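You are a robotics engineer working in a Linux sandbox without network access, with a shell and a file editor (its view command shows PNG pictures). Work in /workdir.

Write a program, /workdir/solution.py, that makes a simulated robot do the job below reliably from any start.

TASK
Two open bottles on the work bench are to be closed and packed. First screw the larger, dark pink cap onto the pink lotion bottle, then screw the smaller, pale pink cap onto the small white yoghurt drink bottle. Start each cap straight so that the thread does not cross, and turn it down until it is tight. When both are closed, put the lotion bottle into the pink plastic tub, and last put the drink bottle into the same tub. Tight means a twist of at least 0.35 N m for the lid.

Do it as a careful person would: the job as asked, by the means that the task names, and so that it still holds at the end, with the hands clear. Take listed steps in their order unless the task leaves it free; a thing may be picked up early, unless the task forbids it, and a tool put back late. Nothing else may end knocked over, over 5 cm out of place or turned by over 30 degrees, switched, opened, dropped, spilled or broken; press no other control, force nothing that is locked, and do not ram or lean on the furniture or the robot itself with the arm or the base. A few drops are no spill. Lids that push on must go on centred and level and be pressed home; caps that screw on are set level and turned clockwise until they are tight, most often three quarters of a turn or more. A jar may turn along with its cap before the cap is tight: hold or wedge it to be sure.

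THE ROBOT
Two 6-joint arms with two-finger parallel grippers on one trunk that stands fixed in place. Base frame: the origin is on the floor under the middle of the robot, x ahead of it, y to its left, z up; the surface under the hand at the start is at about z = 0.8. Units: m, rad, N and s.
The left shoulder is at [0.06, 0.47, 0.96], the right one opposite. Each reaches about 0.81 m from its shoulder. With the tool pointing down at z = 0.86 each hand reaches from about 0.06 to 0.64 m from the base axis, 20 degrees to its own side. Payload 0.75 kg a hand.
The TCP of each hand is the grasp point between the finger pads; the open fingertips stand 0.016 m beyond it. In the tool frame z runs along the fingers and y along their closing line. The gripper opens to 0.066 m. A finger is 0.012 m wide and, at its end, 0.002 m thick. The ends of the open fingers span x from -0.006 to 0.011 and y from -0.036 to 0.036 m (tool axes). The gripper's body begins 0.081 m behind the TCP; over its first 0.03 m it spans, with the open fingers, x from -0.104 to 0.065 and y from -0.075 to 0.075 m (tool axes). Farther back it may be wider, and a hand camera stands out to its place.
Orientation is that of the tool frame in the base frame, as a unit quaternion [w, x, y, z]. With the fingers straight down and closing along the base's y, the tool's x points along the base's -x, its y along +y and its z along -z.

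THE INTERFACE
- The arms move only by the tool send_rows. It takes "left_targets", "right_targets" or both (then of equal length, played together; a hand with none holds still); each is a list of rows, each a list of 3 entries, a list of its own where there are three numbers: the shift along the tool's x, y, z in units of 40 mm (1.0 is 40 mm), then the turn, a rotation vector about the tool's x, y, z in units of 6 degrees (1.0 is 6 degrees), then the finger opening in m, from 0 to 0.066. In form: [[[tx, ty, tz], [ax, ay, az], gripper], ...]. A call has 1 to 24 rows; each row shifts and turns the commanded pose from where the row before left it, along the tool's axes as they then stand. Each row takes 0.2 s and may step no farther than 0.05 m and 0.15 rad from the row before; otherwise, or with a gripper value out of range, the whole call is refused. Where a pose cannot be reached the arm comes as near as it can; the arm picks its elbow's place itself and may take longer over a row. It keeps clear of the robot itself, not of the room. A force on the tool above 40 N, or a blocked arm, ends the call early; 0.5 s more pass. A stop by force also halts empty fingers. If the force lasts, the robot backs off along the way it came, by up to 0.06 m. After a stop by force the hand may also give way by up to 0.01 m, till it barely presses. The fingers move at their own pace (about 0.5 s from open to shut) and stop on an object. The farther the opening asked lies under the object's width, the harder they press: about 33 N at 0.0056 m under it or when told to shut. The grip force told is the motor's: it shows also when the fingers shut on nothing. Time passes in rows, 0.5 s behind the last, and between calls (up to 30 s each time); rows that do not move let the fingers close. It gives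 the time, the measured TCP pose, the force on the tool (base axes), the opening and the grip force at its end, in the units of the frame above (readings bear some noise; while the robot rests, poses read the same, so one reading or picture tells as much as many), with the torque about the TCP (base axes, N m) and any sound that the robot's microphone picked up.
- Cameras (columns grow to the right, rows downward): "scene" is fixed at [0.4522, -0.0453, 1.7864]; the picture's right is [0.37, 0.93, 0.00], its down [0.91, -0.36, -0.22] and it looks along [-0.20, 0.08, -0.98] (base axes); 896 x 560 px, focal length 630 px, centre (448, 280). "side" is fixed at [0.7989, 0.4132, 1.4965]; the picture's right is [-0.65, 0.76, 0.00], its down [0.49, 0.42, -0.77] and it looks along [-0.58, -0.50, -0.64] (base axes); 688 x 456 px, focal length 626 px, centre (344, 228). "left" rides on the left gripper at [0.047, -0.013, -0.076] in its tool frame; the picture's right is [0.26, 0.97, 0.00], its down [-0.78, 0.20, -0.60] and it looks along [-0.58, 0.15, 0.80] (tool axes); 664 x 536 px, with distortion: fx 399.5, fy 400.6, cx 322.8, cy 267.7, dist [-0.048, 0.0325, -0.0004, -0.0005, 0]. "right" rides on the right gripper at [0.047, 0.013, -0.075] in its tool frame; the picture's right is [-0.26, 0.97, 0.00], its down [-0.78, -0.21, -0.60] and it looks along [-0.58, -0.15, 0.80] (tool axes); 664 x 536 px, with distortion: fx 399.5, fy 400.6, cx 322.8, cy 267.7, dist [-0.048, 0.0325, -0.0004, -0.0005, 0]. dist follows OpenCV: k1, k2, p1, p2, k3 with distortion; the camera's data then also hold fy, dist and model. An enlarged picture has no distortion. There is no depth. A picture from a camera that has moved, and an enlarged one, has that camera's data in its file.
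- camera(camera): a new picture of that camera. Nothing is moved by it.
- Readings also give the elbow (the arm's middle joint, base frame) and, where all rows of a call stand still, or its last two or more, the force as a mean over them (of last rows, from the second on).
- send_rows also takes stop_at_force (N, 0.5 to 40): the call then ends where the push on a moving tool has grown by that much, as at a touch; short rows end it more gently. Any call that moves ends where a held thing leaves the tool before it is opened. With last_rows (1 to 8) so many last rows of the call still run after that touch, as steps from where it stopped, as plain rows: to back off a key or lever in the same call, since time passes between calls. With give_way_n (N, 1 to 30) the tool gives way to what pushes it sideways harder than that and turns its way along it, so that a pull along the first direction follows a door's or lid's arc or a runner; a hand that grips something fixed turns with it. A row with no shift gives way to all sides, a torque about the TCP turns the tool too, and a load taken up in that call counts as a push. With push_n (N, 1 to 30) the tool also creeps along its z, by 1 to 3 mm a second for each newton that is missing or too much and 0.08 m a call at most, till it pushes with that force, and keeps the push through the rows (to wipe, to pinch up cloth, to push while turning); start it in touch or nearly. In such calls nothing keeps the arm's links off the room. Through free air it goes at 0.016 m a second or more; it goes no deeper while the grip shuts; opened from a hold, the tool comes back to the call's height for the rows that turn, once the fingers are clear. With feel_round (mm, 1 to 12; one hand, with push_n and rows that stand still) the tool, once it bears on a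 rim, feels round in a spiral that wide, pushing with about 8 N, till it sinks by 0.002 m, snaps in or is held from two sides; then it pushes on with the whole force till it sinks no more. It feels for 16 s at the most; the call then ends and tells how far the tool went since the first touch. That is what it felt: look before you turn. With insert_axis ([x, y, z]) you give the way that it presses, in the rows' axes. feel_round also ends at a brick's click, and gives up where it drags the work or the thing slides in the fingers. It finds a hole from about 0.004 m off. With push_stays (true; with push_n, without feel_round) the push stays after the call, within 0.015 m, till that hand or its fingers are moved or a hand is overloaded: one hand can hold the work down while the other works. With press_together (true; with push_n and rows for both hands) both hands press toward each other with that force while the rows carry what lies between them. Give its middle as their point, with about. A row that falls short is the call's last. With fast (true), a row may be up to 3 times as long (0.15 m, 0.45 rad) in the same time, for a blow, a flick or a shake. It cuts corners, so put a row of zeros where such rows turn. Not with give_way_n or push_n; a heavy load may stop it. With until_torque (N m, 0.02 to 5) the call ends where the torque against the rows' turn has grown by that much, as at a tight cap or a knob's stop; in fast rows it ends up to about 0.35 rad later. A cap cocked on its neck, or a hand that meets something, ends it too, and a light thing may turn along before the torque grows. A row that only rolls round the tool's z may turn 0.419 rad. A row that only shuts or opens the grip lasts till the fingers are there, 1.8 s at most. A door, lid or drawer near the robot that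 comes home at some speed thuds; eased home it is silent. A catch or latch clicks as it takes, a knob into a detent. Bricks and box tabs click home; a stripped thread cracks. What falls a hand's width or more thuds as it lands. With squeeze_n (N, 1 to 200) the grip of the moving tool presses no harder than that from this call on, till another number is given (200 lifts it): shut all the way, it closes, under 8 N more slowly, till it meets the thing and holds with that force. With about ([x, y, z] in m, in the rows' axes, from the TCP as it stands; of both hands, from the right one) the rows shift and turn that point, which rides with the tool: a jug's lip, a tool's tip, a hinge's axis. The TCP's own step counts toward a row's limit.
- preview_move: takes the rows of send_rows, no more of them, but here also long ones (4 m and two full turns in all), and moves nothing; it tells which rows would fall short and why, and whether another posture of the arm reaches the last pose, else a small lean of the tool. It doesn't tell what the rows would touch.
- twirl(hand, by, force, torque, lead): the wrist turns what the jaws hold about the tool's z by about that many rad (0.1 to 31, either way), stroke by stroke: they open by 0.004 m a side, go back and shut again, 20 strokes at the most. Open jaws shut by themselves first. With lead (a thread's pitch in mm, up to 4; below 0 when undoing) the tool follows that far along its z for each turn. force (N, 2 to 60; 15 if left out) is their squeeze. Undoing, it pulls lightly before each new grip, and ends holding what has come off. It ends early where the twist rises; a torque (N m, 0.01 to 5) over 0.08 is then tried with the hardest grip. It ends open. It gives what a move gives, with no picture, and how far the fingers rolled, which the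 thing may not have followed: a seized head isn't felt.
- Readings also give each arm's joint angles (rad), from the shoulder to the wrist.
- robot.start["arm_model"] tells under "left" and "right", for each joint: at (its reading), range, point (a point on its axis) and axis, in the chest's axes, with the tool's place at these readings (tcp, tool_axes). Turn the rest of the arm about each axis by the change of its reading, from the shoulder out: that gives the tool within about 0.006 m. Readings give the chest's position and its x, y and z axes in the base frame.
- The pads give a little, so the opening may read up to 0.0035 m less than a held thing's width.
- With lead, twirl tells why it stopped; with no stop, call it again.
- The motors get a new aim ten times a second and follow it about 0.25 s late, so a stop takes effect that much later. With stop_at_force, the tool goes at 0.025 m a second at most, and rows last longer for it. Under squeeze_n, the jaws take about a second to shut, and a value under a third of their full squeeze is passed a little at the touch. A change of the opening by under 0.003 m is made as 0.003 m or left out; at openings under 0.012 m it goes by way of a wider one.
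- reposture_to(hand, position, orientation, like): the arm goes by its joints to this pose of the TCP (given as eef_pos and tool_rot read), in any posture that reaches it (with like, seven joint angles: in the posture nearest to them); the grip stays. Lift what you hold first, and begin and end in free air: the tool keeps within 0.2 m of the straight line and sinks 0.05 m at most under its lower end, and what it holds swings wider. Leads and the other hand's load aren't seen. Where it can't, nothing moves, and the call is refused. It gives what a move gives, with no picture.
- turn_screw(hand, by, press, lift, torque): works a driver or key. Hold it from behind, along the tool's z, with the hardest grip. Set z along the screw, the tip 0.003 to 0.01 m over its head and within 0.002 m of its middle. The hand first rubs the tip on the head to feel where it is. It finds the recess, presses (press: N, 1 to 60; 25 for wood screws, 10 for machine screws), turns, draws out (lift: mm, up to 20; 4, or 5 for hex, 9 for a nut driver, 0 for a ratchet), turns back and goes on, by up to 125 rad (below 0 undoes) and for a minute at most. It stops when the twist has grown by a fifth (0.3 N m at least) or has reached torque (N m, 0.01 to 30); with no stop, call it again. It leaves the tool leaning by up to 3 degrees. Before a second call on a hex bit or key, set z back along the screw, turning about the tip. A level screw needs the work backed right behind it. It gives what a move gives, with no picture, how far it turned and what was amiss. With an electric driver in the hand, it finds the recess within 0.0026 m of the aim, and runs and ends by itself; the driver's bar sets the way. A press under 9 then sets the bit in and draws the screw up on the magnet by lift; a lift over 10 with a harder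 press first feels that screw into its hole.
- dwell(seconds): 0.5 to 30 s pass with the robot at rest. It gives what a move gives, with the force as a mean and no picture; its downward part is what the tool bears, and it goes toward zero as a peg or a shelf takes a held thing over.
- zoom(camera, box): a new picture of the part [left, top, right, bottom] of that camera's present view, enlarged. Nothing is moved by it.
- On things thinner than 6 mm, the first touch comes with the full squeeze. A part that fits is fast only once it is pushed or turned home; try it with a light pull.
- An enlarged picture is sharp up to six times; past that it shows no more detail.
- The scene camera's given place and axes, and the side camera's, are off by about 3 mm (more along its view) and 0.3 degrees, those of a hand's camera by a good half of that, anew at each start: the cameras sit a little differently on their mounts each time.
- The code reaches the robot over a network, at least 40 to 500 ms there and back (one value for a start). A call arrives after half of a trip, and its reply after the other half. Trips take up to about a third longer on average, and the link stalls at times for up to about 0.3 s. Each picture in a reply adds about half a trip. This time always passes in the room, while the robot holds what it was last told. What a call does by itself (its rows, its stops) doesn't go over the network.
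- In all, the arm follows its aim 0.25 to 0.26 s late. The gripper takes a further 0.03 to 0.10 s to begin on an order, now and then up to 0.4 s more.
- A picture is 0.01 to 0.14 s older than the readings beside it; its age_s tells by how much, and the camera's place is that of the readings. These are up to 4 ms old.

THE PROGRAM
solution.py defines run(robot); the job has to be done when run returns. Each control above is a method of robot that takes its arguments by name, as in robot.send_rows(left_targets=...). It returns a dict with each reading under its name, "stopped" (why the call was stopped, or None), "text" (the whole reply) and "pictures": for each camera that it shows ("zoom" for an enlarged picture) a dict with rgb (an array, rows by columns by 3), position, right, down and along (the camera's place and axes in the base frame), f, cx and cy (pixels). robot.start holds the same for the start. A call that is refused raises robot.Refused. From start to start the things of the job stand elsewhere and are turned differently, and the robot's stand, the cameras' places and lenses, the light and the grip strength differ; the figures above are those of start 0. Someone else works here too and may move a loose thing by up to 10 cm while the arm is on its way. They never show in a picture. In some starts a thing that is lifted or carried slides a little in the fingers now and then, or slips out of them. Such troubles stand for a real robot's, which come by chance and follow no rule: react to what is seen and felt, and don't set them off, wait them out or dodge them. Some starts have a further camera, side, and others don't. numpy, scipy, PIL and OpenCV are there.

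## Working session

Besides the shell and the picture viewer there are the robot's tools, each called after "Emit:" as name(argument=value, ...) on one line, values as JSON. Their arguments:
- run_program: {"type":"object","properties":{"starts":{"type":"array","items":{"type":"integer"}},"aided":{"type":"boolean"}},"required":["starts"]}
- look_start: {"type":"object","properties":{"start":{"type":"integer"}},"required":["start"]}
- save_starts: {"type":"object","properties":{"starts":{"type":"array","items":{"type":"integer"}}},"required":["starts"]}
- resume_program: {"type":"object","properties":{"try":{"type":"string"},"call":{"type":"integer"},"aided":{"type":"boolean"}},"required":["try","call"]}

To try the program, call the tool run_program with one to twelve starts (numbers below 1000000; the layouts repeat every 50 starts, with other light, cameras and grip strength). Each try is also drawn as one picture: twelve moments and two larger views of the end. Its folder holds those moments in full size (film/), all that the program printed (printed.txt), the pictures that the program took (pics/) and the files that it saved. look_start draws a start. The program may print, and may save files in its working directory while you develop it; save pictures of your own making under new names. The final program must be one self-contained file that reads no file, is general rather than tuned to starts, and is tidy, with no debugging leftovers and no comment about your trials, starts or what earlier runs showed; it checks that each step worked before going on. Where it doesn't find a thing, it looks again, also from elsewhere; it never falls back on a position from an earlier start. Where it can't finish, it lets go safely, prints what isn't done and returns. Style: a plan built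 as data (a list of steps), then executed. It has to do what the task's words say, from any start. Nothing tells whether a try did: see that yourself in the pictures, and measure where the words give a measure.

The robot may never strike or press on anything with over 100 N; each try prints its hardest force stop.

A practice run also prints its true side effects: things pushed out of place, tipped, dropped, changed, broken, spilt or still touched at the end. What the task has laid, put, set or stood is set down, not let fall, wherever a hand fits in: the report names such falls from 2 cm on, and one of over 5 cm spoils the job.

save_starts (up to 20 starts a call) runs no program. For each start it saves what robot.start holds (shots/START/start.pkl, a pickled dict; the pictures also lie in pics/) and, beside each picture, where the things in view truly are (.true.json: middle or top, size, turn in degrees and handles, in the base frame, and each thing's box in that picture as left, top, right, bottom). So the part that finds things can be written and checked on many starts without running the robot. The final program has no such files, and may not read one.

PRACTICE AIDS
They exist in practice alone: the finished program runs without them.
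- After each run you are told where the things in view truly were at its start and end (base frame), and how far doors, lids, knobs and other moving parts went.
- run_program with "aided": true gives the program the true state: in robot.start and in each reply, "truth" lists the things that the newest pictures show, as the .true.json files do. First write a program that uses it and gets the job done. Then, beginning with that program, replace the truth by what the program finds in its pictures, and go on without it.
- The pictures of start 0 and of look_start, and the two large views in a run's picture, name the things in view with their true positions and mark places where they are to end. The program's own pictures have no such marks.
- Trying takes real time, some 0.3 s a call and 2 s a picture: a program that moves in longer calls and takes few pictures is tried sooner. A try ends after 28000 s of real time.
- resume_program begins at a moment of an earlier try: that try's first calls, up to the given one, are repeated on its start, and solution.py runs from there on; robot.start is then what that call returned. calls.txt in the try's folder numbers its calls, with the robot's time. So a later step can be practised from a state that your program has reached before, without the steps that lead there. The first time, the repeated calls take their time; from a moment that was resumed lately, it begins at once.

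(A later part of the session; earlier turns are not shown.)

```bash
cd /workdir; cut -c1-170 runs/040*/log.txt
```

```text
  187_right sma:0.89/0.96/1.00 dri:0.81/0.98/0.37 lot:0.92/1.00/0.12  est [-0.1  0.  -4.2] t0.6 bt0.3 true [ 0.  0. -4.] ct0 bt0 bz800
  188_left sma:0.71/0.94/0.73 dri:0.80/1.00/0.38 tub:0.91/1.00/0.29  est [ 0.1 -0.  -3.6] t0.5 bt0.4 true [ 0.  0. -4.] ct0 bt0 bz800
  191_right sma:0.90/0.97/1.00 dri:0.81/0.99/0.36 lot:0.90/1.00/0.14  est [ 0.   0.  -3.7] t0.6 bt0.4 true [ 0.  0. -4.] ct0 bt0 bz800
rest 199 tip [-0.  -0.2 96.1] w 0.032 M 0.03 hM 0.0 q6 -2.474 dri 379,-66,800 y-142 t0 | sma 379,-65,899 y64 t0
roll 200 tip [-0.1  0.1 95.9] w 0.032 M 0.11 hM 0.06 q6 -2.246 dri 379,-66,800 y-142 t0 | sma 379,-66,899 y51 t0
roll 201 tip [-0.   0.4 95.6] w 0.032 M 0.08 hM 0.03 q6 -2.006 dri 379,-66,800 y-142 t0 | sma 379,-66,899 y37 t0
roll 202 tip [-0.1  0.6 95.5] w 0.032 M 0.06 hM 0.06 q6 -1.769 dri 378,-66,800 y-142 t0 | sma 378,-66,899 y24 t0
roll 203 tip [ 0.2  0.9 95.4] w 0.032 M 0.06 hM 0.01 q6 -1.525 dri 378,-66,800 y-142 t0 | sma 378,-66,899 y10 t0
roll 204 tip [ 0.3  0.9 95.2] w 0.032 M 0.12 hM -0.05 q6 -1.285 dri 378,-66,800 y-142 t0 | sma 378,-66,899 y-4 t0
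roll 205 tip [ 0.3  0.9 95.1] w 0.032 M 0.07 hM -0.01 q6 -1.045 dri 378,-66,800 y-142 t1 | sma 378,-66,898 y-18 t1
roll 206 tip [ 0.3  1.  95. ] w 0.032 M 0.07 hM -0.15 q6 -0.807 dri 378,-66,800 y-142 t1 | sma 378,-66,898 y-31 t1
roll 207 tip [ 0.4  1.  94.7] w 0.032 M 0.05 hM -0.12 q6 -0.563 dri 378,-66,800 y-142 t1 | sma 378,-66,898 y-45 t1
roll 208 tip [ 0.3  1.2 94.6] w 0.032 M 0.09 hM -0.21 q6 -0.319 dri 378,-66,800 y-142 t1 | sma 377,-66,898 y-59 t1
roll 209 tip [ 0.3  1.2 94.4] w 0.032 M 0.03 hM -0.06 q6 -0.081 dri 378,-66,800 y-142 t1 | sma 377,-66,898 y-73 t1
roll 210 tip [ 0.3  1.1 94.3] w 0.032 M 0.08 hM -0.18 q6 0.156 dri 379,-66,800 y-142 t1 | sma 377,-65,898 y-86 t2
roll 211 tip [ 0.4  1.  94.1] w 0.032 M 0.09 hM -0.24 q6 0.397 dri 379,-66,800 y-142 t2 | sma 377,-65,897 y-100 t2
roll 212 tip [ 0.3  0.9 94. ] w 0.032 M 0.06 hM -0.2 q6 0.634 dri 379,-66,800 y-142 t2 | sma 377,-65,897 y-114 t2
roll 213 tip [ 0.4  1.  93.6] w 0.032 M 0.07 hM -0.2 q6 0.876 dri 379,-66,800 y-142 t2 | sma 378,-65,897 y-128 t2
roll 214 tip [ 0.4  1.  93.6] w 0.032 M 0.07 hM -0.11 q6 1.124 dri 379,-66,800 y-142 t2 | sma 378,-65,897 y-142 t2
roll 215 tip [ 0.4  0.9 93.4] w 0.032 M 0.06 hM -0.07 q6 1.36 dri 379,-66,800 y-142 t2 | sma 378,-64,897 y-155 t2
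roll 216 tip [ 0.6  0.8 93.3] w 0.032 M 0.05 hM -0.02 q6 1.595 dri 379,-66,800 y-142 t2 | sma 378,-64,897 y-169 t2
roll 217 tip [ 0.5  0.4 93.3] w 0.0317 M 0.21 hM -0.03 q6 1.83 dri 379,-66,800 y-142 t2 | sma 378,-64,896 y178 t2
roll 218 tip [ 0.4  0.4 93.2] w 0.0317 M 0.37 hM -0.08 q6 1.869 dri 379,-66,800 y-142 t2 | sma 378,-64,896 y176 t2
roll 219 tip [ 0.5  0.4 93.1] w 0.0317 M 0.37 hM -0.17 q6 1.923 dri 379,-66,800 y-142 t2 | sma 378,-64,896 y173 t2
roll 220 tip [ 0.4  0.3 93.2] w 0.0317 M 0.44 hM -0.24 q6 1.963 dri 379,-66,800 y-142 t2 | sma 378,-64,896 y171 t2
roll 221 tip [ 0.3  0.4 93.1] w 0.0317 M 0.47 hM -0.28 q6 2.012 dri 379,-66,800 y-142 t2 | sma 378,-64,896 y169 t2
roll 222 tip [ 0.3  0.6 93.1] w 0.0317 M 0.57 hM -0.24 q6 2.059 dri 379,-66,800 y-142 t2 | sma 378,-64,896 y167 t2
roll 223 tip [ 0.1  0.8 93.1] w 0.0317 M 0.6 hM -0.24 q6 2.104 dri 379,-66,800 y-142 t2 | sma 378,-65,896 y166 t2
roll 224 tip [-0.3  1.1 93.1] w 0.032 M 0.68 hM -0.29 q6 2.153 dri 379,-66,800 y-142 t2 | sma 378,-65,896 y164 t2
roll 225 tip [-0.4  1.4 93.1] w 0.032 M 0.64 hM -0.41 q6 2.199 dri 379,-66,800 y-142 t2 | sma 378,-65,896 y163 t2
roll 226 tip [-0.5  1.9 93.1] w 0.032 M 0.68 hM -0.32 q6 2.246 dri 379,-66,800 y-142 t2 | sma 378,-65,896 y162 t2
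roll 227 tip [-0.7  2.7 93.1] w 0.0322 M 0.67 hM -0.3 q6 2.301 dri 379,-66,800 y-142 t2 | sma 377,-66,896 y162 t2
roll 228 tip [-0.4  3.7 93.1] w 0.0322 M 0.33 hM -0.01 q6 2.36 dri 378,-67,800 y-142 t2 | sma 377,-66,896 y162 t2
roll 229 tip [-0.3  4.1 93.1] w 0.0322 M 0.62 hM -0.42 q6 2.404 dri 378,-67,800 y-142 t2 | sma 376,-66,896 y161 t2
  233_right sma:0.90/1.00/1.00 dri:0.69/1.00/0.30  est [ 0.3 -0.1 -6.2] t0.3 bt1.3 true [-1.  1. -7.] ct1 bt1 bz800
  234_left sma:0.72/0.96/0.74 dri:0.79/0.94/0.40 tub:0.84/1.00/0.29  est [ 0.5 -0.2 -6. ] t0.1 bt1.8 true [-1.  1. -7.] ct1 bt1 bz800
  237_right sma:0.90/0.99/1.00 dri:0.78/1.00/0.34 lot:0.91/1.00/0.13  est [ 0.4 -0.1 -6.1] t0.1 bt1.6 true [-1.  1. -7.] ct1 bt1 bz800
rest 245 tip [-0.2 -0.1 97.7] w 0.0324 M 0.02 hM 0.0 q6 -2.45 dri 378,-66,800 y-142 t1 | sma 377,-65,896 y162 t1
roll 246 tip [-0.1  0.4 97.6] w 0.0322 M 0.76 hM -0.42 q6 -2.261 dri 378,-66,800 y-143 t1 | sma 377,-65,896 y159 t1
roll 247 tip [-0.1  0.4 97.6] w 0.0322 M 0.7 hM -0.47 q6 -2.207 dri 378,-66,800 y-143 t1 | sma 377,-66,896 y156 t1
roll 248 tip [-0.   0.5 97.6] w 0.0322 M 0.73 hM -0.5 q6 -2.154 dri 378,-66,800 y-143 t1 | sma 377,-66,896 y153 t1
roll 249 tip [-0.3  0.8 97.6] w 0.0322 M 0.82 hM -0.45 q6 -2.109 dri 377,-66,800 y-144 t2 | sma 376,-65,896 y152 t2
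roll 250 tip [-0.5  1.4 97.7] w 0.0322 M 0.74 hM -0.49 q6 -2.058 dri 377,-66,800 y-146 t2 | sma 376,-65,896 y150 t2
roll 251 tip [-1.4  2.  97.7] w 0.0322 M 0.67 hM -0.51 q6 -2.003 dri 376,-65,800 y-149 t2 | sma 375,-64,896 y147 t2
roll 252 tip [-2.7  2.4 97.8] w 0.0322 M 0.45 hM -0.32 q6 -1.934 dri 375,-65,800 y-153 t1 | sma 374,-64,896 y143 t1
roll 253 tip [-4.   3.1 97.9] w 0.0322 M 0.38 hM -0.28 q6 -1.886 dri 374,-64,800 y-156 t1 | sma 373,-63,896 y140 t1
roll 254 tip [-5.   3.6 97.9] w 0.0322 M 0.32 hM -0.18 q6 -1.833 dri 373,-63,800 y-159 t1 | sma 372,-63,896 y137 t1
roll 255 tip [-5.2  3.5 97.9] w 0.0322 M 0.46 hM -0.34 q6 -1.791 dri 373,-63,800 y-161 t1 | sma 372,-62,896 y135 t1
roll 256 tip [-5.3  3.6 98. ] w 0.0322 M 0.57 hM -0.26 q6 -1.745 dri 373,-63,800 y-164 t1 | sma 372,-62,896 y132 t1
roll 257 tip [-5.6  4.2 98.4] w 0.0322 M 0.58 hM -0.39 q6 -1.698 dri 372,-62,800 y-166 t1 | sma 371,-62,896 y130 t1
roll 258 tip [-6.2  4.6 98.5] w 0.0322 M 0.38 hM -0.2 q6 -1.635 dri 371,-61,800 y-170 t0 | sma 371,-61,896 y126 t0
  262_right sma:0.83/1.00/0.70 dri:0.93/0.86/0.22  est [ 0.3 -0.  -6. ] t0.7 bt0.9 true [ 0.  0. -7.] ct0 bt0 bz800
  263_left sma:0.55/0.20/0.74 dri:0.36/0.78/0.39 tub:0.88/1.00/0.29  est [ 0.3 -0.  -6. ] t0.7 bt0.9 true [ 0.  0. -7.] ct0 bt0 bz800
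```

```bash
cd /workdir; ls; wc -l src/*.py; cat build.sh; cat full.py; cat ev.sh
```

```text
__pycache__
a.txt
b.txt
build.sh
core.py
dbg.py
dev.py
ed.py
ev.sh
full.py
h1.py
kin.py
lay.py
layouts.pkl
lib.py
mont.py
o1.py
o2.py
o3.py
o4.py
old
ov.py
p1.py
p2.py
p3.py
p4.py
pics
runs
shots
show.py
solution.py
src
start0
truthlib.py
v
vis.py
  161 src/10_geometry.py
  250 src/20_shapes.py
  118 src/30_estimate.py
  243 src/40_vision.py
  133 src/50_arm.py
  125 src/60_world.py
  253 src/70_motion.py
  260 src/80_plan.py
  501 src/90_steps.py
 2044 total
#!/bin/bash
cd /workdir && cat src/*.py > core.py && python -c "import core"
import sys; sys.path.insert(0,'/workdir')
from dev import *
def run(robot):
    start_log(); play(fresh(robot))
#!/bin/bash
# events of a run
for d in /workdir/runs/$1*; do echo "## $(basename $d)"; grep -E "${2:-Could not|MOVED|STOP|TEXT|CRASH|Error|Not done|^END|SHIFT|STOW|LETGO}" $d/log.txt | cut -c1-${3:-170}; done
```

```bash
cd /workdir; cat src/90_steps.py
```

```text
# ---------------------------------------------------------------- taking and letting go

LOOKOUTS = ((0.25, 0.1, 0.3), (0.33, 0.3, 1.2), (0.25, 0.25, -0.3))


def cast(bench, closure):
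    """The arm that turns, the arm that holds, the bottle and the cap."""
    return (bench.arms[closure.capper], bench.arms[closure.holder],
            bench.things[closure.bottle], bench.things[closure.cap])


def shut_on(bench, arm, thing, width):
    bench.rest(arm)
    bench.set_fingers(arm, 0.0)
    if not width - 0.006 < arm.width < width + 0.001:
        raise Trouble(f"the {arm.hand} hand has missed the {thing.name}")
    arm.load = thing


def grip(bench, arm, thing, height, width):
    """Shut the fingers on a thing at a height of it; from then on it rides with the hand."""
    shut_on(bench, arm, thing, width)
    place = inverse(arm.pose()) @ thing.pose()
    axis, between = unit(place[:3, 2] * (1, 0, 1)), outward(place, UP * height) * (1, 0, 1)
    play = lever(-axis * height) @ IN_FINGERS @ lever(-axis * height).T
    thing.settle(arm.tool, frame(between - axis * height, turned(np.cross(place[:3, 2], axis)) @ place[:3, :3]), play, play)


def let_go(bench, arm, opening, level=BENCH):
    """Open the fingers; what rode with the hand then stands on that level."""
    bench.rest(arm)
    thing, arm.load = arm.load, None
    bench.set_fingers(arm, opening)
    if thing and thing.parent is arm.tool:
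        thing.settle(None, frame((*thing.pose()[:2, 3], level)), SET_DOWN)


def lookouts(bench):
    """Views of the whole bench: from the fixed cameras first, and then from the hands at several places."""
    for name in sorted(bench.fixed):
        yield bench.zoom(name, np.array(list(itertools.product((0.22, 0.7), (-0.3, 0.3), (0.8, 0.9)))))
    for name in sorted(bench.fixed):
        yield bench.view_of(name, bench.robot.camera(camera=name)["pictures"][name])
    for (x, y, heading), arm in itertools.product(LOOKOUTS, bench.arms.values()):
        if arm.load is None:
            bench.set_fingers(arm, FULL_OPENING)
            bench.fly(arm, frame((x, y * SIDE[arm.hand], 1.1), pointing(-heading * SIDE[arm.hand], 0.1)))
            yield bench.view_of(arm.hand, bench.robot.camera(camera=arm.hand)["pictures"][arm.hand])
            bench.travel(arm, PARKED)


def survey(bench):
    """With both arms out of the way, find all things that are not in a hand."""
    for arm in bench.arms.values():
        bench.travel(arm, PARKED)
    missing = [thing for thing in bench.things.values()
               if bench.carrier(thing) is None and thing not in bench.tight and not bench.in_tub(thing)]
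    for view in lookouts(bench):
        for thing in bench.known():
            bench.doubt(thing)
        matches = bench.follow_all(view)
        missing = [thing for thing in missing if not bench.seen(thing, matches) and not bench.found(view, thing)]
        if not missing:
            break
    else:
        raise Trouble("not to be seen: " + ", ".join(thing.name for thing in missing))
    for arm in bench.arms.values():
        bench.travel(arm, PARKED)
    bench.surveyed = True
    for arm in bench.arms.values():
        if arm.load and arm.load.name in BOTTLES:
            put_aside(bench, arm)


def look_over(bench, arm, thing, heading):
    """Look at a thing from above and behind, which also tells where the hand truly is."""
    point = thing.pose()[:3, 3] * (1, 1, 0) + on_circle(-0.12, BENCH + 0.21, heading)
    bench.fly(arm, frame(point, pointing(heading, max(0.3, least_lean(arm.hand, point, heading) + 0.1))))
    bench.doubt(thing)
    bench.sight(arm, thing)


def lift_bottle(bench, closure, arm, heading, lean):
    """Take a bottle by its top and lift it just off the bench."""
    bottle, (height, width) = bench.things[closure.bottle], top_of(bench, closure)

    def near(back, up):
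        return lambda: backed(top_grip(bench, closure, bottle.pose(), heading, lean), back, up)

    look_over(bench, arm, bottle, heading)
    bench.set_fingers(arm, width + 0.018)
    bench.fly(arm, near(0.05, 0.02)())
    bench.sight(arm, bottle)
    bench.come_to(arm, near(0.015, 0.008), [bottle], leeway=2)
    bench.come_to(arm, near(0, 0), [bottle])
    grip(bench, arm, bottle, height, width)
    bench.reach(arm, moved(arm.pose(), UP * 0.008), leeway=2)
    bench.sight(arm, bottle)


def set_down(bench, arm, spot):
    """Lower the load upright onto a spot of the bench, let go and draw back."""
    thing = arm.load
    bench.slide(arm, carrying(arm, frame(spot - UP * 0.003), arm.pose()[:3, :3]), speed=0.02)
    let_go(bench, arm, arm.width + 0.018)
    bench.slide(arm, backed(arm.pose(), 0.05, 0.02))
    bench.sight(arm, thing)


def put_aside(bench, arm):
    """Set what a hand carries down on a free spot of the bench."""
    place, lean = arm.load.pose()[:3, 3], np.arccos(np.clip(-arm.load.place[2, 2], -1, 1))

    def over(spot, up):
        return carrying(arm, frame(spot + UP * up), pointing(bearing(arm.hand, frame(spot)), lean))

    spot = roomiest(sorted(WORK_SPOTS, key=lambda spot: np.linalg.norm(spot - place)), lambda spot: room_at(
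        bench, arm, [over(spot, up) for up in (0, 0.04)], arm.width + 0.018, []), ample=0.03)
    if spot is None:
        raise Trouble(f"there is no room to put down the {arm.load.name}")
    bench.fly(arm, over(spot, 0.04))
    bench.look(arm)
    bench.reach(arm, over(spot, 0.01), speed=0.04, leeway=4)
    set_down(bench, arm, spot)
    bench.travel(arm, PARKED)


def withdraw(bench):
    """Take the hands out of the work, the upper one first. Only what is freely carried stays in them."""
    for arm in sorted(bench.arms.values(), key=lambda arm: -arm.pose()[2, 3]):
        load = arm.load
        if load and load.parent is arm.tool and load.pose()[2, 3] < BENCH + 0.02 and not bench.over_tub(load):
            if load.pose()[2, 3] > BENCH + 0.003:
                bench.slide(arm, moved(arm.pose(), UP * (BENCH - load.pose()[2, 3])), speed=0.02)
            load = None
        if load is None or load.parent is not arm.tool:
            let_go(bench, arm, max(arm.opening, arm.width + 0.018) if arm.load or arm.opening == 0 else arm.opening)
        if bench.freedom(arm, arm.angles()) < 0.015 and not (arm.load and arm.load.name in BOTTLES):
            bench.slide(arm, backed(arm.pose(), 0.045, 0.003), speed=0.05)
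        bench.travel(arm, PARKED)


def shift_bottle(bench, shift):
    arm, bottle = shift.arm, bench.things[shift.closure.bottle]
    lift_bottle(bench, shift.closure, arm, shift.heading, shift.lean)
    axes = pointing(shift.heading, shift.lean)
    bench.reach(arm, carrying(arm, frame(shift.spot + UP * 0.008), axes), speed=0.04, leeway=4)
    bench.doubt(bottle)
    bench.sight(arm, bottle)
    set_down(bench, arm, shift.spot)
    bench.travel(arm, PARKED)


def arrange(bench, closure, suits):
    """Shift bottles, closed ones by choice, till the bench suits."""
    bottle = bench.things[closure.bottle]
    others = [other for other in CLOSURES if other is not closure and not packed(bench, other)]
    order = sorted([closure, *others], key=lambda each: not closed(bench, each))

    def apart():
        return all(np.linalg.norm(step_between(bottle.pose(), bench.things[other.bottle].pose())[:3]) > 0.2
                   for other in others)

    for _ in range(3):
        if suits():
            return
        shift = helpful_shift(bench, order, suits) or (not apart() and helpful_shift(bench, others, apart))
        if not shift:
            break
        shift_bottle(bench, shift)
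    if not suits():
        raise Trouble(f"there is no room to work on the {bottle.name}")


# ---------------------------------------------------------------- closing a bottle

FIRST_ROLL = -2.5
SNUG, ENOUGH, TIGHT = 0.2, 0.46, 0.56
PITCH, LEVEL = 0.004, np.radians(4)


def make_room(bench, closure):
    arrange(bench, closure, lambda: workable(bench, closure))


def alight(bench, arm, goal):
    """Come down the last two centimetres onto a pose with the fingers downward."""
    bench.slide(arm, bench.raised(arm, goal, 0.009), speed=0.03)
    bench.rest(arm, sinking=1.0)
    for short in (0.005, 0.003):
        bench.lower(arm, goal, short)


def take_cap(bench, closure):
    arm, _, _, cap = cast(bench, closure)
    make_room(bench, closure)
    roll, width = taking_roll(bench, closure), 2 * cap.shape.radius
    if roll is None:
        raise Trouble(f"there is no room to take the {cap.name}")

    def over(up):
        return cap_grip(arm, cap.pose(), closure.spare + up, roll, off_axis=0.001)

    bench.set_fingers(arm, width + 0.018)
    bench.fly(arm, over(0.15))
    bench.doubt(cap)
    bench.sight(arm, cap)
    bench.come_to(arm, lambda: over(0.025), [cap], leeway=2.5)
    alight(bench, arm, over(0))
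    bench.sight(arm, cap)
    bench.lower(arm, over(0), 0)
    grip(bench, arm, cap, cap.shape.height / 2, width)
    bench.slide(arm, moved(arm.pose(), UP * 0.05))
    bench.sight(arm, cap)


def hold_bottle(bench, closure):
    capper, arm, bottle, _ = cast(bench, closure)
    aside = frame((0.3, bottle.pose()[1, 3] + 0.2 * SIDE[capper.hand], BENCH + 0.1))
    if capper.load:
        bench.fly(capper, cap_grip(capper, aside, 0, 0))
    heading = holding_heading(bench, closure)
    if heading is None:
        raise Trouble(f"there is no room to hold the {bottle.name}")
    far, near, there = (lambda way=way: backed(side_grip(bottle.pose(), closure.waist, heading), *way)
                        for way in HOLDING_APPROACH)
    bench.set_fingers(arm, FULL_OPENING)
    look_over(bench, arm, bottle, heading)
    bench.fly(arm, far())
    bench.sight(arm, bottle)
    bench.come_to(arm, near, [bottle], leeway=2)
    bench.come_to(arm, there, [bottle])
    grip(bench, arm, bottle, closure.waist, 2 * bottle.shape.radius)
    bench.rest(arm, sinking=0.7)
    bench.sight(arm, bottle)


def cap_on_neck(bottle, cap):
    """How high on the bottle the cap's lower edge is, and how far the cap is out of level."""
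    place = inverse(bottle.pose()) @ cap.pose()
    return place[2, 3], tilt_of(place)


def inspect(bench, closure):
    """Look at the cap and the bottle from both hands, after touches that may have bent or shifted anything."""
    arm, holder, bottle, cap = cast(bench, closure)
    for body in (arm.tool, holder.tool, bottle, cap):
        bench.doubt(body)
    bench.sight(arm, cap)
    bench.sight(holder, bottle)


def set_cap(bench, closure):
    """Dab the cap onto the neck, a little to one side or another if need be, till it drops over the rim."""
    arm, _, bottle, cap = cast(bench, closure)
    rim = bottle.shape.height

    def at(height, aside=0.0):
        return carrying(arm, bottle.pose() @ frame(UP * height + aside), pointing(bearing(arm.hand, bottle.pose()), 0, FIRST_ROLL))

    def dropped():
        return cap_on_neck(bottle, cap)[0] < rim - 0.0018

    bench.fly(arm, at(rim + 0.04))
    bench.doubt(cap, 2)
    inspect(bench, closure)
    for dab in range(10):
        bench.reach(arm, at(rim + 0.02), leeway=2.5)
        inspect(bench, closure)
        aside = on_circle(0.0006 * (dab // 2), 0, 2.4 * dab)
        alight(bench, arm, at(rim, aside))
        for short in (-0.003, -0.0005, -0.0005):
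            if not dropped():
                bench.lower(arm, at(rim, aside), short)
        if dropped():
            bench.lower(arm, moved(arm.pose(), UP * (closure.start - cap_on_neck(bottle, cap)[0])), -0.002)
            inspect(bench, closure)
            if dropped():
                cap.settle(bottle, frame(UP * cap_on_neck(bottle, cap)[0]), ON_NECK, ON_NECK)
                return
    raise Trouble(f"the {cap.name} does not go onto the neck")


def regrip_cap(bench, closure, roll):
    """Take the cap on its neck squarely, with the hand at this roll."""
    arm, _, bottle, cap = cast(bench, closure)

    def there(up=0.0):
        return cap_grip(arm, bottle.pose(), closure.fingers + up, roll)

    bench.roll(arm, SIDE[arm.hand] * (arm.angles() - arm.angles_for(there()))[5], 0.4)
    bench.come_to(arm, lambda: there(0.02), [cap], leeway=2.5)
    alight(bench, arm, there())
    bench.lower(arm, there(), 0)
    shut_on(bench, arm, cap, 2 * cap.shape.radius)


def check_cap(bench, closure):
    """Let go of the cap and look at it; gives its height on the bottle and how far it is out of level."""
    arm, _, bottle, cap = cast(bench, closure)
    let_go(bench, arm, 2 * cap.shape.radius + 0.014)
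    bench.slide(arm, moved(arm.pose(), UP * 0.025))
    inspect(bench, closure)
    return cap_on_neck(bottle, cap)


def wind(bench, arm):
    """Turn the cap clockwise till it is tight, the fingers slip or the wrist's stroke is spent; gives the twist."""
    twists = [0.0]
    while SIDE[arm.hand] * arm.joints.read[5] > JOINT_LOW[5] + 0.3 and twists[-1] < TIGHT:
        if len(twists) > 12 and min(twists[-12:]) > SNUG:
            break
        angle = 0.05 if twists[-1] > SNUG else 0.24
        if bench.roll(arm, angle, 0.125, sink=PITCH * angle / (2 * np.pi)):
            raise Trouble(f"the {arm.hand} hand was stopped while turning")
        twists.append(arm.moment[2])
    return max(twists[-3:])


def take_off(bench, closure):
    """Undo a cap that sits crooked, and lift it off."""
    arm, _, bottle, cap = cast(bench, closure)
    regrip_cap(bench, closure, -FIRST_ROLL)
    bench.roll(arm, 2 * FIRST_ROLL, 0.125, sink=-PITCH)
    grip(bench, arm, cap, cap.shape.height / 2, 2 * cap.shape.radius)
    bench.slide(arm, moved(arm.pose(), UP * 0.03), speed=0.03)


def screw_down(bench, closure):
    arm, _, bottle, cap = cast(bench, closure)
    if arm.load is None:
        bench.set_fingers(arm, 2 * cap.shape.radius + 0.014)
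        bench.fly(arm, cap_grip(arm, bottle.pose(), bottle.shape.height + 0.025, FIRST_ROLL))
    twist = 0.0
    for _ in range(6):
        height, tilt = check_cap(bench, closure)
        down = height < closure.home + 0.0016
        if tilt > LEVEL or (twist > ENOUGH and not down):
            take_off(bench, closure)
            raise Trouble(f"the {cap.name} sat crooked")
        if twist > ENOUGH:
            cap.settle(cap.parent, frame(UP * closure.home), OUTLINE_ERROR, 0 * OUTLINE_ERROR)
            bench.tight.add(cap)
            return
        regrip_cap(bench, closure, FIRST_ROLL)
        bench.rest(arm, sinking=1.0)
        twist = wind(bench, arm)
    raise Trouble(f"the {cap.name} does not get tight")


def release_bottle(bench, closure):
    capper, arm, _, _ = cast(bench, closure)
    bench.slide(capper, moved(capper.pose(), UP * 0.02))
    bench.travel(capper, PARKED)
    let_go(bench, arm, FULL_OPENING)
    for back, up in ((0.045, 0.002), (0.013, 0.035)):
        bench.slide(arm, backed(arm.pose(), back, up))
    bench.travel(arm, PARKED)


# ---------------------------------------------------------------- packing a bottle

def planned_stowing(bench, closure):
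    taken = [thing.place[:3, 3] for thing in bench.parts(bench.things["tub"])[1:]]
    way = best_stowing(bench, [each for each in CLOSURES if not packed(bench, each)], taken)
    if way is None:
        raise Trouble(f"the {closure.bottle} cannot be brought into the tub")
    return way


def sink_into_tub(bench, way, height):
    """Bring the bottle's foot to a height over its spot. The elbow bends a little as the shoulder sinks."""
    arm = way.arm
    for _ in range(5):
        if not bench.drive(arm, bench.leg(arm, arm.angles(), stowing_angles(bench, way, height), speed=0.06)):
            return
    raise Trouble(f"the {arm.hand} arm was stopped over the tub")


def stowing_angles(bench, way, height):
    foot = outward(bench.things["tub"].pose(), way.spot + UP * height)
    angles = way.arm.angles_for(held_over(way.arm, foot, way.heading, way.reach + 0.025 * (height - way.gap)), PARKED)
    if angles is None:
        raise Trouble(f"the {way.arm.hand} arm does not reach into the tub")
    return angles


def pack(bench, closure):
    bottle, tub = bench.things[closure.bottle], bench.things["tub"]
    way = planned_stowing(bench, closure)
    arm = way.arm
    arrange(bench, closure, lambda: lifting_heading(bench, closure, arm, way.lean) is not None)
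    lift_bottle(bench, closure, arm, lifting_heading(bench, closure, arm, way.lean), way.lean)
    bench.fly(arm, bench.raised(arm, arm.pose(), TUB.height + 0.025))
    bench.travel(arm, stowing_angles(bench, way, TUB.height + 0.025))
    for thing in (bottle, tub):
        bench.doubt(thing)
    bench.sight(arm, bottle)
    bench.watch(tub)
    for height in (0.11, way.gap + 0.05, way.gap + 0.014):
        sink_into_tub(bench, way, height)
        bench.doubt(bottle)
        bench.look(arm)
    sink_into_tub(bench, way, way.gap - 0.001)
    leaving = [stowing_angles(bench, way, way.gap + up) for up in (0.05, 0.11)]
    let_go(bench, arm, arm.width + 0.011, BENCH + TUB.floor)
    bottle.settle(tub, inverse(tub.pose()) @ bottle.pose(), SET_DOWN)
    for angles in leaving:
        bench.drive(arm, bench.leg(arm, arm.angles(), angles, speed=0.08))
    bench.travel(arm, PARKED)
    bench.watch(tub)


# ---------------------------------------------------------------- the job

def closed(bench, closure):
    return bench.things[closure.cap] in bench.tight


def packed(bench, closure):
    return bench.in_tub(bench.things[closure.bottle])


def cap_taken(bench, closure):
    return bench.things[closure.cap].parent is not None


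def bottle_held(bench, closure):
    return closed(bench, closure) or bench.arms[closure.holder].load is bench.things[closure.bottle]


def cap_set(bench, closure):
    return bench.things[closure.cap].parent is bench.things[closure.bottle]


def bottle_free(bench, closure):
    return closed(bench, closure) and bench.arms[closure.holder].load is not bench.things[closure.bottle]


@dataclass(frozen=True)
class Step:
    text: str
    action: object
    done: object
    closure: Closure = None


def closing(closure):
    bottle, cap = closure.bottle, closure.cap
    return [Step(f"take the {cap}", take_cap, cap_taken, closure),
            Step(f"hold the {bottle}", hold_bottle, bottle_held, closure),
            Step(f"set the {cap} level on the {bottle}", set_cap, cap_set, closure),
            Step(f"screw the {cap} tight", screw_down, closed, closure),
            Step(f"let go of the {bottle}", release_bottle, bottle_free, closure)]


PLAN = [Step("find the things", lambda bench, _: survey(bench), lambda bench, _: bench.surveyed),
        *closing(LOTION_CLOSURE),
        *closing(DRINK_CLOSURE),
        Step("put the lotion bottle into the tub", pack, packed, LOTION_CLOSURE),
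        Step("put the drink bottle into the tub", pack, packed, DRINK_CLOSURE)]

ATTEMPTS = 5


def still_to_do(bench):
    return [step for step in PLAN if not step.done(bench, step.closure)]


def attempt(bench, text, action, *arguments):
    """Do something, and tell whether it has worked."""
    try:
        action(bench, *arguments)
    except (Trouble, bench.robot.Refused) as trouble:
        print(f"Could not {text}: {trouble}.")
        return False
    return True


def give_up(bench):
    for arm in bench.arms.values():
        if arm.load:
            attempt(bench, f"put down the {arm.load.name}", put_aside, arm)
    print("Not done: " + "; ".join(step.text for step in still_to_do(bench)) + ".")


def carry_out(bench):
    failures = dict.fromkeys(PLAN, 0)
    while steps := still_to_do(bench):
        step = steps[0]
        if not attempt(bench, step.text, step.action, step.closure):
            failures[step] += 1
            bench.surveyed = False
            any(attempt(bench, "take the hands away", withdraw) for _ in range(3))
            if failures[step] == ATTEMPTS:
                return give_up(bench)
    print("Both bottles are closed and in the tub.")


def run(robot):
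    carry_out(Bench(robot))
```

```bash
cd /workdir; cat src/10_geometry.py src/30_estimate.py src/50_arm.py
```

```text
"""Screw the caps onto the lotion bottle and the drink bottle, then pack both into the tub.

The things are found by laying their known outlines over the edges in the pictures. One estimate
holds their places together with the errors of the arms' readings and of the cameras, so that each
picture also tells where the hand truly is. The job itself is the list PLAN at the end of the file.
Lengths are in metres, except in the tables of shapes, which are in millimetres.
"""
import itertools
from contextlib import contextmanager
from dataclasses import dataclass

import cv2
import numpy as np
from scipy.spatial.transform import Rotation

BENCH = 0.8
STAND_TOP, STAND_FRONT = 0.832, 0.2
UP = np.array([0.0, 0.0, 1.0])
SIDE = {"left": 1.0, "right": -1.0}


class Trouble(Exception):
    """A step has not worked, and has to be tried anew or given up."""


# ---------------------------------------------------------------- frames

def unit(vectors):
    vectors = np.asarray(vectors, float)
    return vectors / np.maximum(np.linalg.norm(vectors, axis=-1, keepdims=True), 1e-12)


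def turned(rotation_vector):
    return cv2.Rodrigues(np.asarray(rotation_vector, float))[0]


def turn_of(axes):
    return Rotation.from_matrix(axes).as_rotvec()


def about_y(angle):
    c, s = np.cos(angle), np.sin(angle)
    return np.array([[c, 0, s], [0, 1, 0], [-s, 0, c]])


def about_z(angle):
    c, s = np.cos(angle), np.sin(angle)
    return np.array([[c, -s, 0], [s, c, 0], [0, 0, 1]])


def wrapped(angle):
    return (angle + np.pi) % (2 * np.pi) - np.pi


def frame(position=(0, 0, 0), axes=np.eye(3)):
    pose = np.eye(4)
    pose[:3, :3], pose[:3, 3] = axes, position
    return pose


def inverse(pose):
    return frame(-pose[:3, 3] @ pose[:3, :3], pose[:3, :3].T)


def outward(pose, points):
    """Points given in a frame, as its parent sees them."""
    return points @ pose[:3, :3].T + pose[:3, 3]


def inward(pose, points):
    """Points given in a frame's parent, as the frame sees them."""
    return (points - pose[:3, 3]) @ pose[:3, :3]


def moved(pose, step):
    """The pose shifted by step[:3] and turned about its own origin by step[3:], in outer axes."""
    step = np.r_[step, np.zeros(6 - len(step))]
    return frame(pose[:3, 3] + step[:3], turned(step[3:]) @ pose[:3, :3])


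def step_between(start, end):
    return np.r_[end[:3, 3] - start[:3, 3], turn_of(end[:3, :3] @ start[:3, :3].T)]


def lever(offset):
    """Carries a small motion over to a point that lies at this offset on the same body."""
    x, y, z = offset
    matrix = np.eye(6)
    matrix[:3, 3:] = [[0, z, -y], [-z, 0, x], [y, -x, 0]]
    return matrix


def tilt_of(pose):
    return np.arccos(np.clip(pose[2, 2], -1, 1))


def pointing(heading, lean, roll=0.0):
    """Tool axes that lean from straight down toward a heading; at roll 0 the camera is below."""
    return about_z(heading) @ about_y(np.pi - lean) @ about_z(roll)


# ---------------------------------------------------------------- the arm's joints

UPPER_ARM, ARM_BEND, FOREARM, HAND_LENGTH = 0.30585, 0.19595, 0.3, 0.1998
JOINT_LOW = np.array([-2.95, -1.75, 0.1, -2.95, -1.77, -2.95])
JOINT_HIGH = np.array([2.95, 1.17, 3.0, 2.95, 2.12, 2.95])
PARKED = np.array([0.1, -0.4, 1.5, 0.0, 1.7, 0.0])
SHOULDER, ELBOW, PITCH_JOINT, ROLL = np.eye(6)[[1, 2, 4, 5]]
EASY_REACH, EASY_ELBOW, FULL_REACH = 0.565, 0.95, 0.597


def shoulder_of(hand):
    return np.array([0.06, 0.47 * SIDE[hand], 0.96])


def links(hand, joints):
    """The tool's pose, and a point on each joint's axis with that axis."""
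    mirror = -SIDE[hand]
    shoulder, waist = shoulder_of(hand), about_z(mirror * joints[0])
    elbow = shoulder + waist @ about_y(joints[1] + ARM_BEND)[:, 2] * UPPER_ARM
    forearm = waist @ about_y(joints[1] + joints[2]) @ about_z(mirror * joints[3])
    wrist = elbow + forearm[:, 2] * FOREARM
    axes = forearm @ about_y(joints[4]) @ about_z(mirror * joints[5])
    return (frame(wrist + axes[:, 2] * HAND_LENGTH, axes),
            np.array([shoulder, shoulder, elbow, wrist, wrist, wrist]),
            np.array([mirror * UP, waist[:, 1], waist[:, 1], mirror * forearm[:, 2],
                      forearm[:, 1], mirror * axes[:, 2]]))


def joint_motions(hand, joints, point):
    """How each joint moves and turns a point that rides with the tool, one column a joint."""
    _, pivots, axes = links(hand, joints)
    return np.c_[np.cross(axes, point - pivots), axes].T


def wrist_reach(hand, pose):
    return np.linalg.norm(pose[:3, 3] - pose[:3, 2] * HAND_LENGTH - shoulder_of(hand))


def joints_for(hand, pose, like=PARKED):
    """The joint angles nearest to `like` that give this pose, or None if it is out of reach."""
    mirror, reach = -SIDE[hand], wrist_reach(hand, pose)
    if not 0.15 < reach < UPPER_ARM + FOREARM - 0.002:
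        return None
    x, y, z = pose[:3, 3] - pose[:3, 2] * HAND_LENGTH - shoulder_of(hand)
    heading, slope = np.arctan2(y, x), np.arctan2(np.hypot(x, y), z)
    upper = slope - np.arccos((reach**2 + UPPER_ARM**2 - FOREARM**2) / (2 * reach * UPPER_ARM))
    fore = slope + np.arccos((reach**2 + FOREARM**2 - UPPER_ARM**2) / (2 * reach * FOREARM))
    rest = (about_z(heading) @ about_y(fore)).T @ pose[:3, :3]
    choices = [np.array([mirror * heading, upper - ARM_BEND, fore - upper + ARM_BEND,
                         mirror * np.arctan2(flip * rest[1, 2], flip * rest[0, 2]),
                         flip * np.arccos(np.clip(rest[2, 2], -1, 1)),
                         mirror * np.arctan2(flip * rest[2, 1], -flip * rest[2, 0])])
               for flip in (1, -1)]
    return min(choices, key=lambda joints: abs(joints[3] - like[3]))


def within_limits(joints, margin=0.0):
    return joints is not None and bool(np.all((joints > JOINT_LOW + margin) & (joints < JOINT_HIGH - margin)))


# ---------------------------------------------------------------- what is where, and how surely

def spreads(shift, turn):
    """A covariance of pose from standard deviations of shift (m) and turn (degrees)."""
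    return np.diag(np.r_[np.broadcast_to(shift, 3), np.radians(np.broadcast_to(turn, 3))] ** 2)


FIXED_CAMERA_ERROR = spreads(0.004, 0.35)
HAND_CAMERA_ERROR = spreads(0.0015, 0.15)
JOINT_ERROR = np.diag([0.015, 0.02, 0.025, 0.06, 0.06, 0.1]) ** 2
TOOL_SLACK = spreads(0.0018, (0.5, 0.5, 0.8))
OUTLINE_ERROR = spreads(0.00015, 0.15)
ON_BENCH = spreads((0.05, 0.05, 0.0002), (0.05, 0.05, 8))
ROUGHLY = spreads((0.05, 0.05, 0.004), (0.4, 0.4, 8))
SET_DOWN = spreads((0.004, 0.004, 0.0002), 0.05)
NUDGED = spreads((0.002, 0.002, 0), (0, 0, 1))
IN_FINGERS = spreads((0.001, 0.0004, 0.001), (0.7, 1.5, 1.5))
ON_NECK = spreads((0.0003, 0.0003, 0.002), (1.5, 1.5, 0.1))


class Body:
    """A frame with an estimated place in its parent, or in the room if it has none."""

    def __init__(self, estimate, name, shape=None, parent=None, place=None, error=ON_BENCH):
        self.name, self.shape, self.parent, self.place = name, shape, parent, place
        self.estimate, self.span, self.play = estimate, estimate.enrol(self, error), NUDGED

    def placed(self):
        return self.place is not None and (self.parent is None or self.parent.placed())

    def pose(self):
        return self.parent.pose() @ self.place if self.parent else self.place

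    def motions(self, point):
        """How each estimated error moves and turns a point of this body."""
        matrix = self.parent.motions(point) if self.parent else np.zeros((6, len(self.estimate.covariance)))
        axes = self.parent.pose()[:3, :3] if self.parent else np.eye(3)
        matrix[:, self.span] = lever(point - self.pose()[:3, 3]) @ np.kron(np.eye(2), axes)
        return matrix

    def nudge(self, step):
        if self.place is not None:
            self.place = moved(self.place, step)

    def settle(self, parent, place, error, play=NUDGED):
        """Start afresh with a new parent and place; play is how far the body may stray from it unseen."""
        self.parent, self.place, self.play = parent, place, play
        self.estimate.fade(self, 0.0, error)


@contextmanager
def supposing(thing, place):
    """Let a thing stand elsewhere for a thought's length."""
    before, thing.parent, thing.place = (thing.parent, thing.place), None, place
    try:
        yield
    finally:
        thing.parent, thing.place = before


class Joints(Body):
    """An arm's end by its joint readings, whose errors are estimated."""

    def __init__(self, estimate, hand):
        super().__init__(estimate, hand + " joints", place=frame(), error=JOINT_ERROR)
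        self.hand, self.read, self.offsets = hand, PARKED, np.zeros(6)

    def pose(self):
        return links(self.hand, self.read + self.offsets)[0]

    def motions(self, point):
        matrix = np.zeros((6, len(self.estimate.covariance)))
        matrix[:, self.span] = joint_motions(self.hand, self.read + self.offsets, point)
        return matrix

    def nudge(self, step):
        self.offsets = self.offsets + step


class Estimate:
    """A Kalman filter over the errors of all bodies."""

    def __init__(self):
        self.bodies, self.covariance = [], np.zeros((0, 0))

    def enrol(self, body, error):
        self.bodies.append(body)
        self.covariance = np.pad(self.covariance, (0, 6))
        self.covariance[-6:, -6:] = error
        return slice(6 * len(self.bodies) - 6, 6 * len(self.bodies))

    def fade(self, body, kept, added):
        self.covariance[body.span] *= kept
        self.covariance[:, body.span] *= kept
        self.covariance[body.span, body.span] += added

    def relative(self, thing, camera):
        """How the errors move a thing as a camera sees it, and the covariance of that motion."""
        pose = thing.pose()
        motions = thing.motions(pose[:3, 3]) - camera.motions(pose[:3, 3])
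        from_top = lever(-pose[:3, 2] * getattr(thing.shape, "height", 0.0))
        return motions, motions @ self.covariance @ motions.T + from_top @ OUTLINE_ERROR @ from_top.T

    def correct(self, thing, camera, seen, remaining):
        """Take in that the camera sees the thing at a pose, with the covariance that remains."""
        seen = inverse(camera.pose()) @ seen
        motions, expected = self.relative(thing, camera)
        gain = self.covariance @ motions.T @ np.linalg.inv(expected)
        total = np.zeros(len(gain))
        for _ in range(4):
            step = gain @ (step_between(thing.pose(), camera.pose() @ seen) + motions @ total) - total
            total += step
            for body in self.bodies:
                body.nudge(step[body.span])
        self.covariance -= gain @ (expected - remaining) @ gain.T
        self.covariance = (self.covariance + self.covariance.T) / 2


# ---------------------------------------------------------------- an arm

ROW_SHIFT, ROW_TURN, ROW_TIME, ROWS_A_CALL = 0.04, np.radians(6), 0.2, 24


def pose_read(reply, hand):
    w, x, y, z = reply[hand + "_tool_rot"]
    return frame(reply[hand + "_eef_pos"], Rotation.from_quat([x, y, z, w]).as_matrix())


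def row(shift=(0, 0, 0), turn=(0, 0, 0), opening=FULL_OPENING):
    return [np.round(np.divide(shift, ROW_SHIFT), 6).tolist(), np.round(np.divide(turn, ROW_TURN), 6).tolist(),
            float(opening)]


def eased(length):
    """Shares of a way, row by row, that is so many full rows long, with a gentle start and end."""
    count = int(np.ceil(length)) + (2 if length > 1 else 0)
    paces = np.minimum(np.minimum(np.arange(count) + 1, count - np.arange(count)), 2)
    return np.cumsum(paces) / paces.sum() if count > 1 else np.ones(1)


def off_by(pose, goal):
    """The miss of a pose, where 1 is about as near as the arm comes."""
    miss = step_between(pose, goal)
    return max(np.linalg.norm(miss[:2]) / 0.0007, abs(miss[2]) / 0.0018, np.linalg.norm(miss[3:]) / 0.01)


def unstretching(angles):
    """Postures from these angles up and over to an easy bend of the elbow.

    In a stretched arm, the friction of shoulder and elbow reads as a force that is large enough to stop
    the robot when the two turn against each other. On this way they turn in the same sense.
    """
    bend = EASY_ELBOW - angles[2]
    if bend < 0.06:
        return [angles]
    top = angles + (bend / 2 + 0.04) * (PITCH_JOINT - SHOULDER) + 0.04 * (PITCH_JOINT - ELBOW)
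    return [angles, top, top + 0.05 * (SHOULDER - PITCH_JOINT) + (bend + 0.04) * (ELBOW - PITCH_JOINT)]


class Arm:
    """One arm: its readings, and where its tool and camera truly are."""

    def __init__(self, estimate, hand, start):
        self.hand, self.estimate = hand, estimate
        self.joints = Joints(estimate, hand)
        self.tool = Body(estimate, hand + " tool", Hand(hand, FULL_OPENING), self.joints, frame(), TOOL_SLACK)
        self.tool.play = TOOL_SLACK / 4
        mount = inverse(pose_read(start, hand)) @ camera_pose(start["pictures"][hand])
        self.camera = Body(estimate, hand, None, self.tool, mount, HAND_CAMERA_ERROR)
        self.opening, self.load, self.calibrations = FULL_OPENING, None, 0
        self.take_readings(start)
        self.aim = self.joints.read

    def take_readings(self, reply):
        self.width = reply[self.hand + "_width"]
        self.force = np.array(reply[self.hand + "_force"])
        self.moment = np.array(reply[self.hand + "_moment"])
        self.tool.shape = Hand(self.hand, self.width)
        self.take_pose(pose_read(reply, self.hand), np.delete(reply[self.hand + "_joint angles"], 2))

    def take_pose(self, pose, joints):
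        """Adopt a pose as read. The farther the arm has gone, the less is known of its slack."""
        weights = np.repeat((20, 2), 3)
        motions = joint_motions(self.hand, joints, pose[:3, 3]) * weights[:, None]
        miss = step_between(links(self.hand, joints)[0], pose) * weights
        joints = joints + np.linalg.solve(motions.T @ motions + np.eye(6), motions.T @ miss)
        kept = np.exp(-np.linalg.norm((joints - self.joints.read) * (1, 1, 1, 0.5, 0.5, 0.3)) / 0.8)
        self.joints.read = joints
        self.tool.place = moved(frame(), kept * step_between(frame(), self.tool.place))
        self.estimate.fade(self.tool, kept, (1 - kept**2) * TOOL_SLACK)

    def pose(self):
        return self.tool.pose()

    def angles(self):
        return self.joints.read + self.joints.offsets

    def angles_for(self, pose, like=None):
        """True joint angles for a true pose, or None if the arm cannot take it."""
        angles = joints_for(self.hand, pose @ inverse(self.tool.place), self.angles() if like is None else like)
        return angles if angles is not None and within_limits(angles - self.joints.offsets) else None

    def pose_at(self, angles):
        return links(self.hand, angles)[0] @ self.tool.place

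    def sinking(self, angles):
        """The turn of the shoulder that lowers the tool, for each metre."""
        return -SHOULDER / joint_motions(self.hand, angles, self.pose_at(angles)[:3, 3])[2, 1]

    def bones(self, angles):
        """Shoulder, elbow and wrist, after the foot of the arm's base."""
        pivots = links(self.hand, angles)[1]
        return np.array([pivots[0] - 0.13 * UP, *pivots[1:4]])

    def softness(self, joints):
        """How far the command must lead each joint against gravity, and against friction."""
        tool, pivots, _ = links(self.hand, joints)
        wrist, tip = (np.linalg.norm((point - pivots[0])[:2]) for point in (pivots[3], tool[:3, 3]))
        shoulder = 0.035 * wrist + 0.02 * tip - 0.003
        return (np.array([0, -shoulder, -0.007, 0, -0.025 * (tip - wrist), 0]),
                np.array([0.0025, 0.005 + 0.45 * shoulder, 0.0075, 0.003, 0.004, 0.003]))

    def rows(self, path):
        """The rows that lead through a list of true joint angles, with the lead that the soft joints need."""
        joints = np.array([self.angles(), *path]) - self.joints.offsets
        lead, aims = self.aim - joints[0] - self.softness(joints[0])[0], [self.aim]
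        for i in range(1, len(joints)):
            gravity, friction = self.softness(joints[i])
            way = joints[min(i + 2, len(joints) - 1)] - joints[i - 1]
            sense = np.sign(way) * (np.abs(way) > 0.0006)
            lead = np.where(sense, sense * np.maximum(friction, sense * lead * (np.abs(way) < 0.02)), lead)
            aims.append(joints[i] + gravity + lead)
        return self.rows_through(aims), aims[-1]

    def rows_through(self, aims, turn=0.135):
        rows = []
        for before, after in zip(aims, aims[1:]):
            size = step_between(links(self.hand, before)[0], links(self.hand, after)[0]).reshape(2, 3)
            parts = int(max(*np.linalg.norm(size, axis=1) / (0.045, turn), abs(after[5] - before[5]) / 0.4)) + 1
            poses = [links(self.hand, aim)[0] for aim in np.linspace(before, after, parts + 1)]
            steps = [inverse(a) @ b for a, b in zip(poses, poses[1:])]
            rows += [row(step[:3, 3], turn_of(step[:3, :3]), self.opening) for step in steps]
        return rows

    def note_move(self, before, aim):
        """After a free move, each joint that has gone the way it was led sits at its friction's limit."""
        gravity, friction = self.softness(self.joints.read)
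        lead, gone = aim - self.joints.read - gravity, self.joints.read - before
        self.aim = np.where(gone * np.sign(lead) > 0.004, self.joints.read + gravity + np.sign(lead) * friction, aim)
```

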